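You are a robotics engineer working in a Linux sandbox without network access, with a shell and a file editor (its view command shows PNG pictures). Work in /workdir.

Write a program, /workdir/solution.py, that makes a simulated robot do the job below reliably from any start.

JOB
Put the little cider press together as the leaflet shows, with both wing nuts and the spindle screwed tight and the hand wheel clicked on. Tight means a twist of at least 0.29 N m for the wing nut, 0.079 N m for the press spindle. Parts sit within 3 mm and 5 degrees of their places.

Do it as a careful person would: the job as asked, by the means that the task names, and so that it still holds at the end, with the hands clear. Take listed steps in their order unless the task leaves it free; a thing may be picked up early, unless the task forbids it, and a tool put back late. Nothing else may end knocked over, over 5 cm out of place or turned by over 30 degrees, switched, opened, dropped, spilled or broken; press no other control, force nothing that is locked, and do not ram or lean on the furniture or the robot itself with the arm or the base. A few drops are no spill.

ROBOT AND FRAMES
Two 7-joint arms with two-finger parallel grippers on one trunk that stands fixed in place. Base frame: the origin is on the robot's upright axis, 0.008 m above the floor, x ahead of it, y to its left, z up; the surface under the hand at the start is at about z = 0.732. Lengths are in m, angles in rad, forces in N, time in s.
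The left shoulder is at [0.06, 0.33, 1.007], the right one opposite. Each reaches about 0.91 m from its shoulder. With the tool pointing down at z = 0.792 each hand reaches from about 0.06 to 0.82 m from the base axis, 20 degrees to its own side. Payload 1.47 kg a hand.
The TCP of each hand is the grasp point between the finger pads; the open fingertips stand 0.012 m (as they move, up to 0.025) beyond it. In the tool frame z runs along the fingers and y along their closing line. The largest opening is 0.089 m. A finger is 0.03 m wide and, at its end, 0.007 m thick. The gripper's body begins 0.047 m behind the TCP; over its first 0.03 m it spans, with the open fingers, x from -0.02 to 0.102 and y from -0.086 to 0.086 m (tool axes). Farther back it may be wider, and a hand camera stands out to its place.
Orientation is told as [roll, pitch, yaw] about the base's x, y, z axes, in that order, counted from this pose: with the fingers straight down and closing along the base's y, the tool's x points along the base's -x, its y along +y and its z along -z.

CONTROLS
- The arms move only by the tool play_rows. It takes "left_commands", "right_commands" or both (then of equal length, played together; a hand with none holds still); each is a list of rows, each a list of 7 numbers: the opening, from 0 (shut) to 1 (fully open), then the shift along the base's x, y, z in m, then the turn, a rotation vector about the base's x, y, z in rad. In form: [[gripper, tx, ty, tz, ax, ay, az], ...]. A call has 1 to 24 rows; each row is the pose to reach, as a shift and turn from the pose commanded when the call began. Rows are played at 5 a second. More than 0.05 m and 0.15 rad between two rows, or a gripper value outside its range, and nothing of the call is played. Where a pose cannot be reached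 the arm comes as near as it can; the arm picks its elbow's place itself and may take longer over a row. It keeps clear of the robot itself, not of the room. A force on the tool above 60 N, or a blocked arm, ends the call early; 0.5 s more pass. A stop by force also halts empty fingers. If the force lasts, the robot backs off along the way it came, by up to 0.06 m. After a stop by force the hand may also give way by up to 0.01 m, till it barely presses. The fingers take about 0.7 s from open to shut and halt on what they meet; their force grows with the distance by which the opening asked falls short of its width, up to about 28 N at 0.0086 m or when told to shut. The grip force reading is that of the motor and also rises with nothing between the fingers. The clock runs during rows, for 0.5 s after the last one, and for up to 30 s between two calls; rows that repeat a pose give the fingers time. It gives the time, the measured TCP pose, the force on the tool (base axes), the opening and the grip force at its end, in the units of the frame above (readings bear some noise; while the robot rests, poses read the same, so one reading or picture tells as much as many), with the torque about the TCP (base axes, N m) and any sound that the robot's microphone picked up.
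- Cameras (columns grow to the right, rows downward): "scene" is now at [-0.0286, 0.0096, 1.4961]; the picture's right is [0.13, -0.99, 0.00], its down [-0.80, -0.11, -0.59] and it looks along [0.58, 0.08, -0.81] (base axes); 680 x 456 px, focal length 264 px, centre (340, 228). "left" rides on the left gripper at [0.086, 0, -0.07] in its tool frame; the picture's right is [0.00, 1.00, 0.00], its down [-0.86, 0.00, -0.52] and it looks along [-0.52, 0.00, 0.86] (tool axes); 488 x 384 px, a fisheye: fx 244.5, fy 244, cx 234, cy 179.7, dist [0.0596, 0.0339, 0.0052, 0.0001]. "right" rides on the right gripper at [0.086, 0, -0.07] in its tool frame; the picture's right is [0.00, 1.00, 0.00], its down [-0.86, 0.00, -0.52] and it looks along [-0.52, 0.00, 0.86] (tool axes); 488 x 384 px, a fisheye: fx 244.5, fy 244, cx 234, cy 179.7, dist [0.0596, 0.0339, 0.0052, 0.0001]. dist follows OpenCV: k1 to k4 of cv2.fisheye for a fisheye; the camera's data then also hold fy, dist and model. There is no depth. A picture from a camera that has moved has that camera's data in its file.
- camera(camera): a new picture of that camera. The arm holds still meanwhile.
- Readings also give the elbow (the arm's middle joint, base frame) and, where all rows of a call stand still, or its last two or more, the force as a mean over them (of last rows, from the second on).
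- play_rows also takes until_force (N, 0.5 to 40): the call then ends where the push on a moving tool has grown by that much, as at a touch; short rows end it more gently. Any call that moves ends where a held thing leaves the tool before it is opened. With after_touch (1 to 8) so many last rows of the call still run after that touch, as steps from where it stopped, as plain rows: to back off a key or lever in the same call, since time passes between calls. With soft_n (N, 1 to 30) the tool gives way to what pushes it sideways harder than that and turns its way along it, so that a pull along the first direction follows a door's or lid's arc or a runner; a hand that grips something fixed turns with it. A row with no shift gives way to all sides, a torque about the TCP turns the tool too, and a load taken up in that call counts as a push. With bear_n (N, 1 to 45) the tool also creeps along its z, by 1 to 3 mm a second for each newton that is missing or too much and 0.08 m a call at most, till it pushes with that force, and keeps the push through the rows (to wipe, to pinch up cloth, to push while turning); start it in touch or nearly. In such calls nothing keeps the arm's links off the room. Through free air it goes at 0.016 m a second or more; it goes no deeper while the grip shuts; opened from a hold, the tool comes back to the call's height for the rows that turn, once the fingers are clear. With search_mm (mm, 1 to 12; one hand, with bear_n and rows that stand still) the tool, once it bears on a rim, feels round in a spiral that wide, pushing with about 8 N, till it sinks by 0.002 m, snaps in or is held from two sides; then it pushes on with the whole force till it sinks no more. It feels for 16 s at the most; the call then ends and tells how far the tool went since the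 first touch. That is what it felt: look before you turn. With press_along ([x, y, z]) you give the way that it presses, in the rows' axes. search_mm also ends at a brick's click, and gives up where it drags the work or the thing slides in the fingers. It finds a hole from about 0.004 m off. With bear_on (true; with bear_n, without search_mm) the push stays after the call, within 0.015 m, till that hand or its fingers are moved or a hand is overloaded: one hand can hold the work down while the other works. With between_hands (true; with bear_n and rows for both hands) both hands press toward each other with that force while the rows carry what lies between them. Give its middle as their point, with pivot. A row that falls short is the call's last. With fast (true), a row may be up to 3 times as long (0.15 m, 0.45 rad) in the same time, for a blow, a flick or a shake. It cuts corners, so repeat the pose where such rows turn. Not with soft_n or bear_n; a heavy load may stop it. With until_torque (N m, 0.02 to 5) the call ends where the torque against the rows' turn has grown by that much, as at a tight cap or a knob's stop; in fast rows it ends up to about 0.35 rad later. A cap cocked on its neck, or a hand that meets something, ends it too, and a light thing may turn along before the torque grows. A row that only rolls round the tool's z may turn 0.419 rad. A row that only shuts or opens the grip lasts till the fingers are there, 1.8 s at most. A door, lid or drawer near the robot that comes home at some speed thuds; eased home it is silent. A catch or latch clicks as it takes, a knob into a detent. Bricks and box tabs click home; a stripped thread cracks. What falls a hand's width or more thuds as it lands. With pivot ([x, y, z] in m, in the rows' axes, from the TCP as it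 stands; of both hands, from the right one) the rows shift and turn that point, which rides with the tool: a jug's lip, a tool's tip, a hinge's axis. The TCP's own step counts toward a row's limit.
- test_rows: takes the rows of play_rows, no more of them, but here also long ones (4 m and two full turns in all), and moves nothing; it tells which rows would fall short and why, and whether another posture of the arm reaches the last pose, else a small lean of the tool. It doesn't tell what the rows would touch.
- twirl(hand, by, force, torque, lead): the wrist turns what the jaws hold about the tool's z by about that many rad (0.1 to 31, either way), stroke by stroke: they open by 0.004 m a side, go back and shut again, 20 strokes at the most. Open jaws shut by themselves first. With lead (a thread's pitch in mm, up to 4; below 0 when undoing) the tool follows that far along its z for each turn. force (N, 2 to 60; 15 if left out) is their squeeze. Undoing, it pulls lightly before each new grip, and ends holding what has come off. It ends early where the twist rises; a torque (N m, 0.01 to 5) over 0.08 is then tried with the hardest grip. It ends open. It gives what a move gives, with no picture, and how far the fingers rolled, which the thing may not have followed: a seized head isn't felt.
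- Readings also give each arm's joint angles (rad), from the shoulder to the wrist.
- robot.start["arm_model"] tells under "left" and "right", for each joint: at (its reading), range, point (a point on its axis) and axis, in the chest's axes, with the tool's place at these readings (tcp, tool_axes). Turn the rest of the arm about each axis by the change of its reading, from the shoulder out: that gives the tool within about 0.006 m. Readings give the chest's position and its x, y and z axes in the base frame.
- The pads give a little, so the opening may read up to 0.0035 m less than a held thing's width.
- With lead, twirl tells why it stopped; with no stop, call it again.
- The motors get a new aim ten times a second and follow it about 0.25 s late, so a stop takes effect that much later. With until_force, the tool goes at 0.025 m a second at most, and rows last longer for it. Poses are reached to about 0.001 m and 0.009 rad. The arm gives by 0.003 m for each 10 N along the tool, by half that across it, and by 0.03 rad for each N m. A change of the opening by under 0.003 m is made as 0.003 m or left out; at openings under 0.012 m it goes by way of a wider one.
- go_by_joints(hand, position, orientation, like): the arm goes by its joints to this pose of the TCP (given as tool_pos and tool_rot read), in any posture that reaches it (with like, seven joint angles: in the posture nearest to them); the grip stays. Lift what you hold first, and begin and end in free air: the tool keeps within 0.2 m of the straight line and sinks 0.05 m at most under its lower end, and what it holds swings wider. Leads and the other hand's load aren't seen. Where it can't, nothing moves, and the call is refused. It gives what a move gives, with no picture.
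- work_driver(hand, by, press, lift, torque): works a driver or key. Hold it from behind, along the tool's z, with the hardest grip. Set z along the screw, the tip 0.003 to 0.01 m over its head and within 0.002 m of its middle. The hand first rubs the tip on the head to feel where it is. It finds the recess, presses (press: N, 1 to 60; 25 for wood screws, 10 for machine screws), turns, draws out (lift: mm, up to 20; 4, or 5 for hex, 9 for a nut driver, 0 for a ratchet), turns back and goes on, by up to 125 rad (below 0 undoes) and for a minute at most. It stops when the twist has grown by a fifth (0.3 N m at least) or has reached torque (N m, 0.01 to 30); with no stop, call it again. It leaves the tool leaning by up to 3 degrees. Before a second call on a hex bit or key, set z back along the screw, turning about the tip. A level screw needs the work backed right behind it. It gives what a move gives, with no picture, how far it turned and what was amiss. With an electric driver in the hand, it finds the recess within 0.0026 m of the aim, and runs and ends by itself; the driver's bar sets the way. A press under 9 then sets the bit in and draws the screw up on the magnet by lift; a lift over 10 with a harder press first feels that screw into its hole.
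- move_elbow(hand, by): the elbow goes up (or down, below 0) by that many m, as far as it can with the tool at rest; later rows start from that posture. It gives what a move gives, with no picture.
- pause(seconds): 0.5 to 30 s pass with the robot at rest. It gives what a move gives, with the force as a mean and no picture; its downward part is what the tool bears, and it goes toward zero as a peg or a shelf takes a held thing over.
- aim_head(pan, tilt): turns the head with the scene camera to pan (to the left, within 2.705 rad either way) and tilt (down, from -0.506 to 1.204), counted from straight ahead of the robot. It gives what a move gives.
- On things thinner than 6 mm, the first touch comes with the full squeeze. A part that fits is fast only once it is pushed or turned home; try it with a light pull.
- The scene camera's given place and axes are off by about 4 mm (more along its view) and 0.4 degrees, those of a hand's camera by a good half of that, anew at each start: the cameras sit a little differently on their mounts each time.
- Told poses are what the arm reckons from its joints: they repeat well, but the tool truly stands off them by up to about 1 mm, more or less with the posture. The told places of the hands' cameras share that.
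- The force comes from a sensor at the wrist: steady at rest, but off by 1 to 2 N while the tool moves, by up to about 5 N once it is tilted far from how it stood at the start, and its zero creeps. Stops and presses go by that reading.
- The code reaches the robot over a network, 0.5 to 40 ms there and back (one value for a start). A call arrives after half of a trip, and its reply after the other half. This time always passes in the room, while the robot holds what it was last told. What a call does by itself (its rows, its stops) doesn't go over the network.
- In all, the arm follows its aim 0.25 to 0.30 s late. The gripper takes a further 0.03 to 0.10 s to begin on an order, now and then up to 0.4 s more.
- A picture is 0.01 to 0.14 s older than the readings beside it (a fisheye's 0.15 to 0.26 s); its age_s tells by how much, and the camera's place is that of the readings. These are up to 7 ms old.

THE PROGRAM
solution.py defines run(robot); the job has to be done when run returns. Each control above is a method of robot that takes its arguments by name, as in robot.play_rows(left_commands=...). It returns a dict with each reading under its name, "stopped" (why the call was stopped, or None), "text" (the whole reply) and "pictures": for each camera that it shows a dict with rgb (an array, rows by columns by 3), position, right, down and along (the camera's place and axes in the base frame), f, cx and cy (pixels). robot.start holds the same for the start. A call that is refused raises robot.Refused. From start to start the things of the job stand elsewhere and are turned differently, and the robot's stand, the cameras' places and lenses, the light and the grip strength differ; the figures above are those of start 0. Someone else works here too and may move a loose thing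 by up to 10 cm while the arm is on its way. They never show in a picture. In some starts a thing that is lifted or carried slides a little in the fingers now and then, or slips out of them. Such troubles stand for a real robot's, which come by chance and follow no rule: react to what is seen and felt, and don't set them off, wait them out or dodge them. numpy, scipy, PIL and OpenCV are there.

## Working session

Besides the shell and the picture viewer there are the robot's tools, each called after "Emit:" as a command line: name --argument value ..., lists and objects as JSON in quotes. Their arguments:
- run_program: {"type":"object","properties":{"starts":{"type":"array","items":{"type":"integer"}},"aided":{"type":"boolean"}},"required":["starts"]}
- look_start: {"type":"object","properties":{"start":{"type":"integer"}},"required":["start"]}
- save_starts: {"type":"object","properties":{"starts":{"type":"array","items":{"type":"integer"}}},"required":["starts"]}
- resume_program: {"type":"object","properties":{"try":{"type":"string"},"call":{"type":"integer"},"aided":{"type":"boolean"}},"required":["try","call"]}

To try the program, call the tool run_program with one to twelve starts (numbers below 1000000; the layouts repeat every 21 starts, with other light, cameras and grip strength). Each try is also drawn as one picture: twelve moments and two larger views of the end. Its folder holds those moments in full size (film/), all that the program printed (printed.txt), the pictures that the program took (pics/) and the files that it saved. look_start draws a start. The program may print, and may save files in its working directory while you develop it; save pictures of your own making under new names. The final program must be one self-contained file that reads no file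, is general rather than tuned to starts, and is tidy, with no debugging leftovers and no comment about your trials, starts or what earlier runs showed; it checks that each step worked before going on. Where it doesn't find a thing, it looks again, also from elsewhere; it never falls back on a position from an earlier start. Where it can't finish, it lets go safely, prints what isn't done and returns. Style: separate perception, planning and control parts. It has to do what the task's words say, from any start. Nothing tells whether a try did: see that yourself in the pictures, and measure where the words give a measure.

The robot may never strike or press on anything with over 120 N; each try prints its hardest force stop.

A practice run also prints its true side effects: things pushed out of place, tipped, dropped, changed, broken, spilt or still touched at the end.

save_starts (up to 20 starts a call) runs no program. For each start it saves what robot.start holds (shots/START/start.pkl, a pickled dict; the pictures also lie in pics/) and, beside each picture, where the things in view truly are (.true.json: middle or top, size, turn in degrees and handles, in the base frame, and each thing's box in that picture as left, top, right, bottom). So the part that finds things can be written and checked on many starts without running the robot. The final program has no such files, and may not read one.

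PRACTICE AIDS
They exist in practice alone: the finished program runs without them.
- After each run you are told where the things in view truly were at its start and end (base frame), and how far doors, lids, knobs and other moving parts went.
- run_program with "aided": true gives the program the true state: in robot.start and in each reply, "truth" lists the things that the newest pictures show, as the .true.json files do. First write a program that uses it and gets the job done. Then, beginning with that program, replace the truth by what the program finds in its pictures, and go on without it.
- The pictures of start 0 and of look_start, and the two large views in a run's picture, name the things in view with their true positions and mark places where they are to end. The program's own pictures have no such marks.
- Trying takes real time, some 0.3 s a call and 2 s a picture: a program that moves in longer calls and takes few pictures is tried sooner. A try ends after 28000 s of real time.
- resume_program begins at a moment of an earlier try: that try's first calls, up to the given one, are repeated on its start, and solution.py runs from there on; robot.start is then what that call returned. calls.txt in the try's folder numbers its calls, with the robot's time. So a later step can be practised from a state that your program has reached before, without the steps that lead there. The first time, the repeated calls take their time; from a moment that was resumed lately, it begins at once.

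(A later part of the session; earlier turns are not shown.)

View /workdir/tmp/a.png

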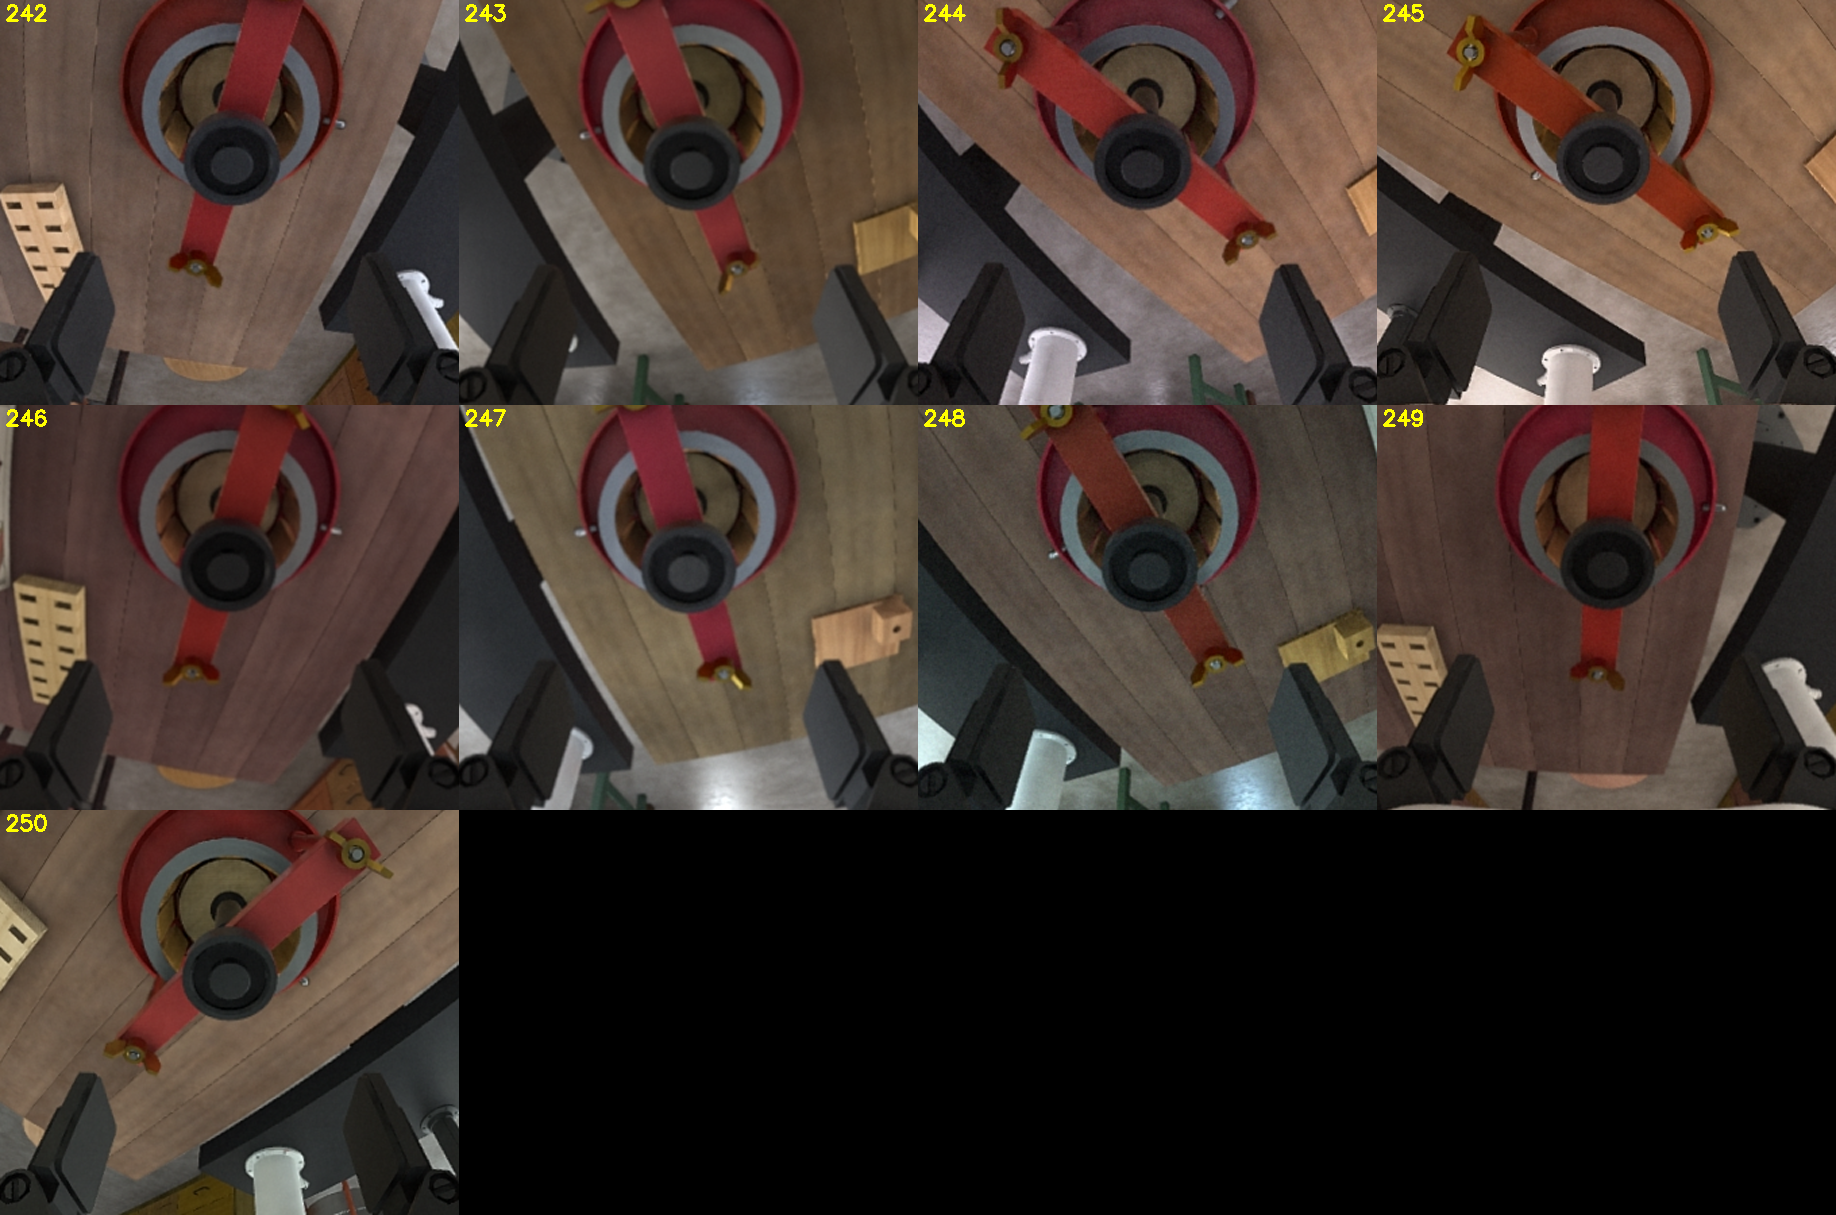

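```bash
cd /workdir; ls runs | tail -25; ls runs/066_*242* runs/066_*242*/film
```

```text
061_start223
062_start223
063_start223
064_start223
065_start230
065_start231
065_start232
065_start233
065_start234
065_start235
065_start236
065_start237
065_start238
065_start239
065_start240
065_start241
066_start242
066_start243
066_start244
066_start245
066_start246
066_start247
066_start248
066_start249
066_start250
runs/066_start242:
calls.txt
film
film.png
pics
printed.txt
solution.py

runs/066_start242/film:
00_0s.png
01_39s.png
02_128s.png
03_196s.png
04_274s.png
05_429s.png
06_590s.png
07_909s.png
08_1067s.png
09_1250s.png
10_1543s.png
11_1777s.png
```

```bash
cd /workdir && cmp solution.py tmp/solution_065.py && cmp solution.py runs/066_start250/solution.py && echo same && python3 - <<'E'
import glob,cv2,numpy as np
ims=[]
for d in sorted(glob.glob('runs/066_*')):
    f=sorted(glob.glob(d+'/film/*.png'))[-1]
    im=cv2.imread(f)[130:340,210:450]
    im=cv2.resize(im,None,fx=2.4,fy=2.4,interpolation=cv2.INTER_CUBIC)
    cv2.putText(im,d.split('start')[-1],(5,20),0,.7,(0,255,255),2); ims.append(im)
cv2.imwrite('tmp/b.png',np.vstack([np.hstack(ims[i:i+3]) for i in range(0,9,3)]))
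E
for d in runs/065_* runs/066_*; do echo "== $d"; cat $d/printed.txt | cut -c1-160 | head -12; done
```

```text
same
== runs/065_start230
Trouble: the stave has slipped out of the fingers.
Trouble: the wheel has slipped out of the fingers.
The cider press is put together.
== runs/065_start231
Trouble: the hoop is not where it was.
Trouble: the wheel has slipped out of the fingers.
The cider press is put together.
== runs/065_start232
The cider press is put together.
== runs/065_start233
Trouble: the wheel has slipped out of the fingers.
The cider press is put together.
== runs/065_start234
The cider press is put together.
== runs/065_start235
Trouble: the nut has slipped out of the fingers.
Trouble: the nut has slipped out of the fingers.
The cider press is put together.
== runs/065_start236
Trouble: the spindle is not where it was.
The cider press is put together.
== runs/065_start237
Trouble: the nut is not where it was.
The cider press is put together.
== runs/065_start238
The cider press is put together.
== runs/065_start239
The cider press is put together.
== runs/065_start240
The cider press is put together.
== runs/065_start241
Trouble: the hoop is not where it was.
The cider press is put together.
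== runs/066_start242
The cider press is put together.
== runs/066_start243
The cider press is put together.
== runs/066_start244
Trouble: the stave does not go in.
Trouble: the fingers met something on their way to the spindle.
The cider press is put together.
== runs/066_start245
The cider press is put together.
== runs/066_start246
The cider press is put together.
== runs/066_start247
Trouble: no free way leads there.
The cider press is put together.
== runs/066_start248
Trouble: the wheel is not where it was.
The cider press is put together.
== runs/066_start249
The cider press is put together.
== runs/066_start250
The cider press is put together.
```

View /workdir/tmp/b.png

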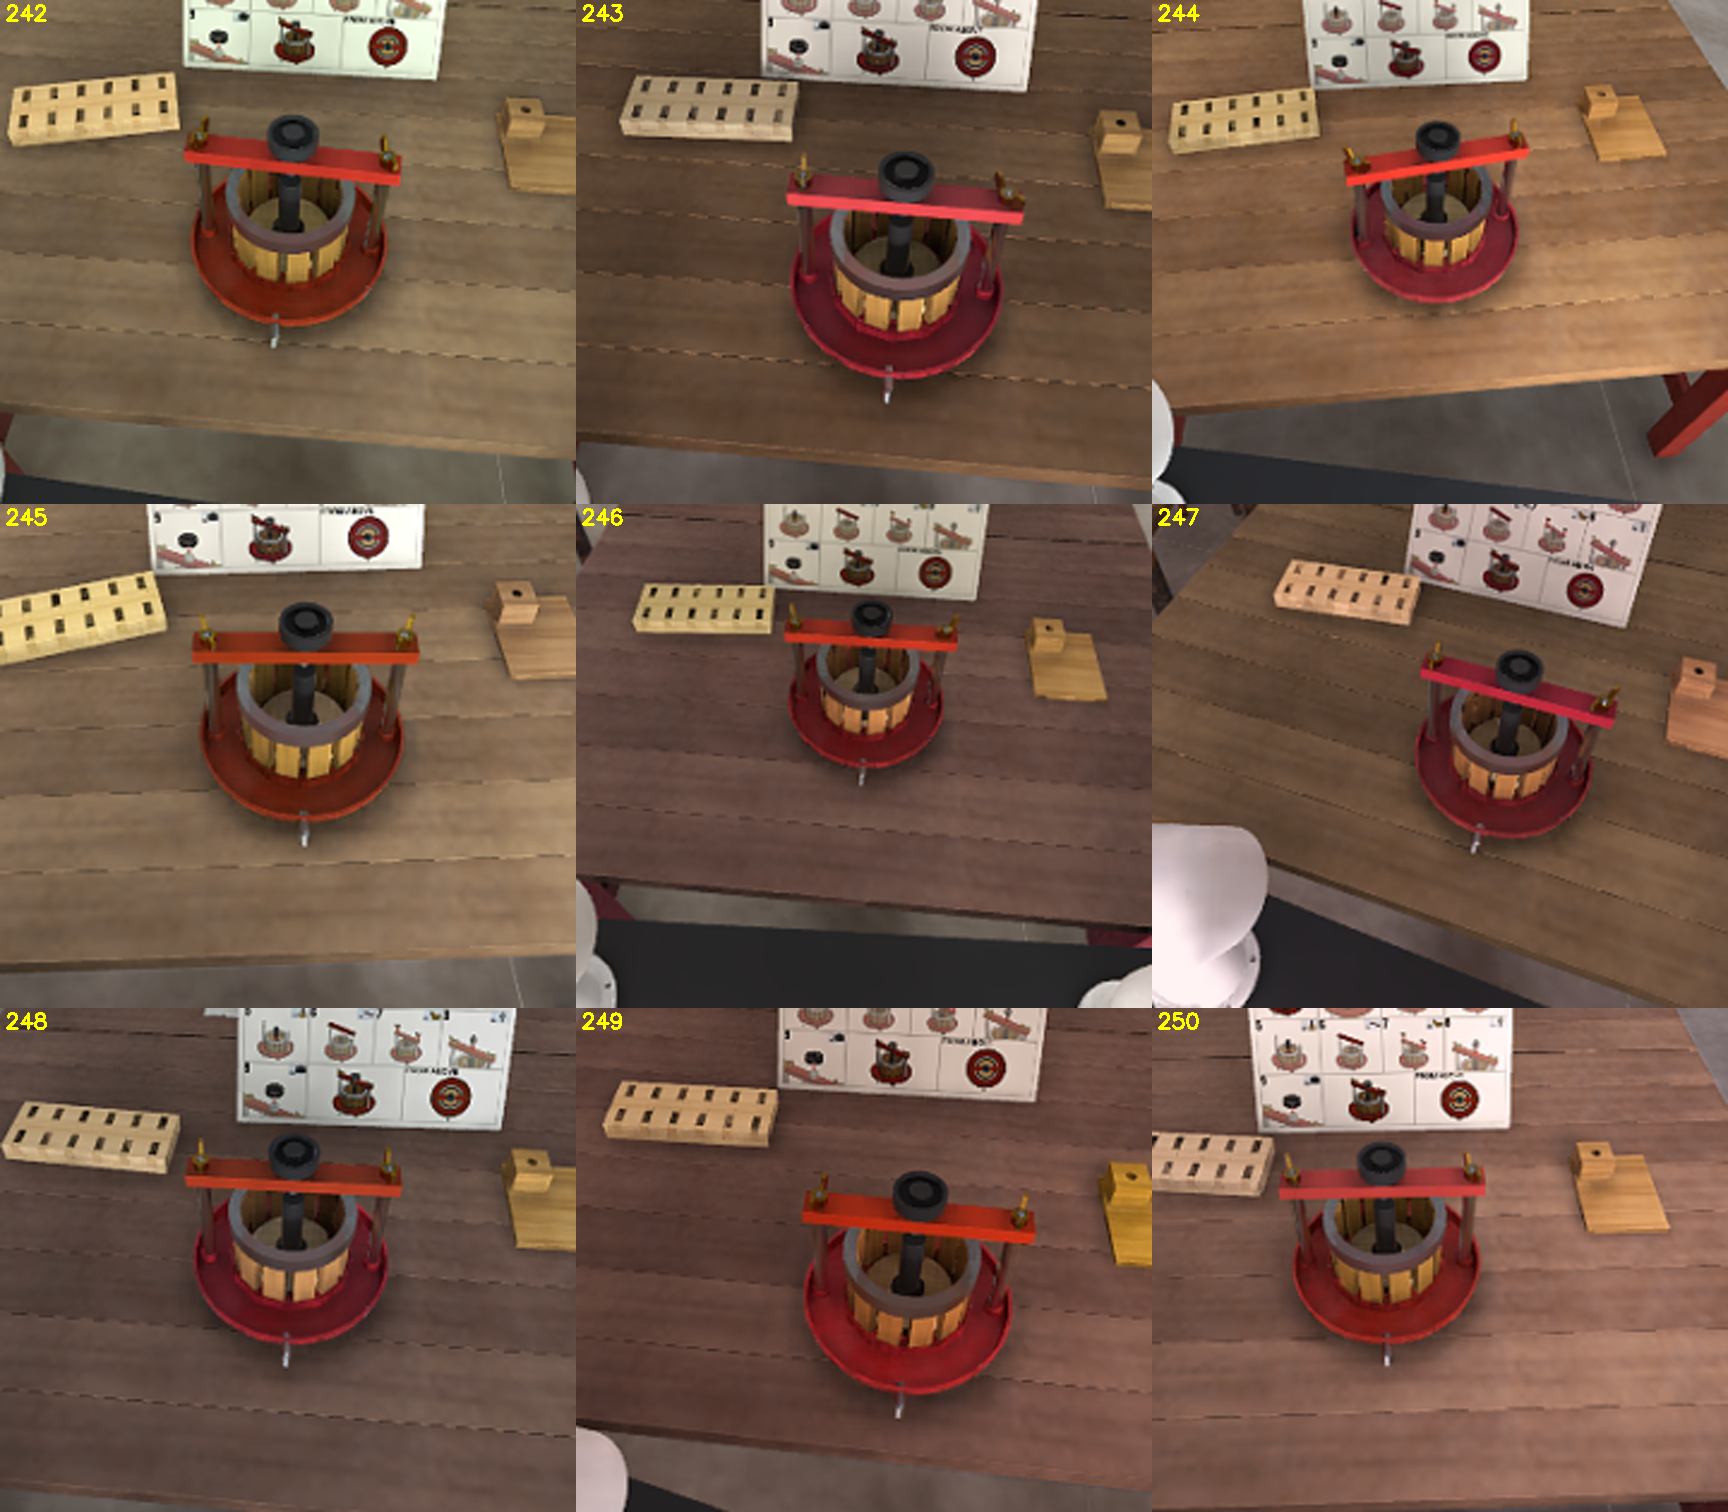

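```bash
cd /workdir && python3 - <<'E'
import glob,cv2,numpy as np
fs=sorted(glob.glob('runs/066_start244/film/*.png'))
ims=[]
for f in (fs[0],fs[2],fs[-1]):
    im=cv2.resize(cv2.imread(f)[110:320,210:450],None,fx=2.4,fy=2.4,interpolation=cv2.INTER_CUBIC)
    cv2.putText(im,f.split('/')[-1],(5,20),0,.7,(0,255,255),2); ims.append(im)
cv2.imwrite('tmp/c.png',np.hstack(ims))
E
```

```text
(no output)
```

View /workdir/tmp/c.png

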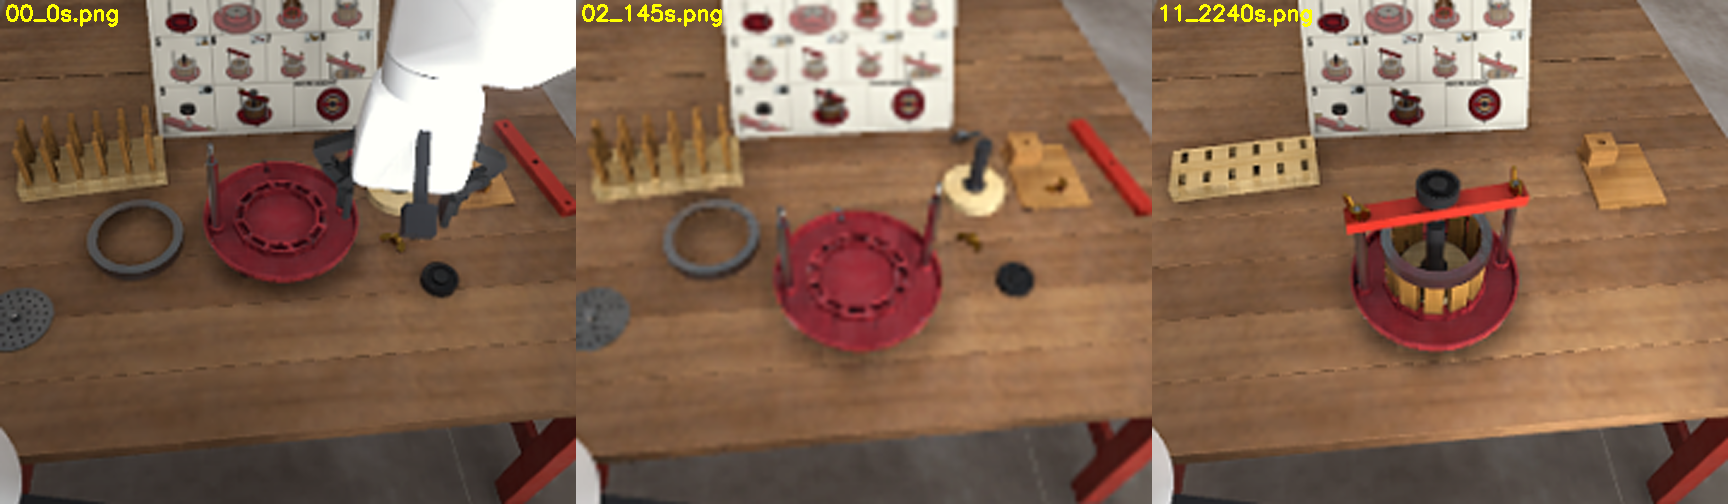

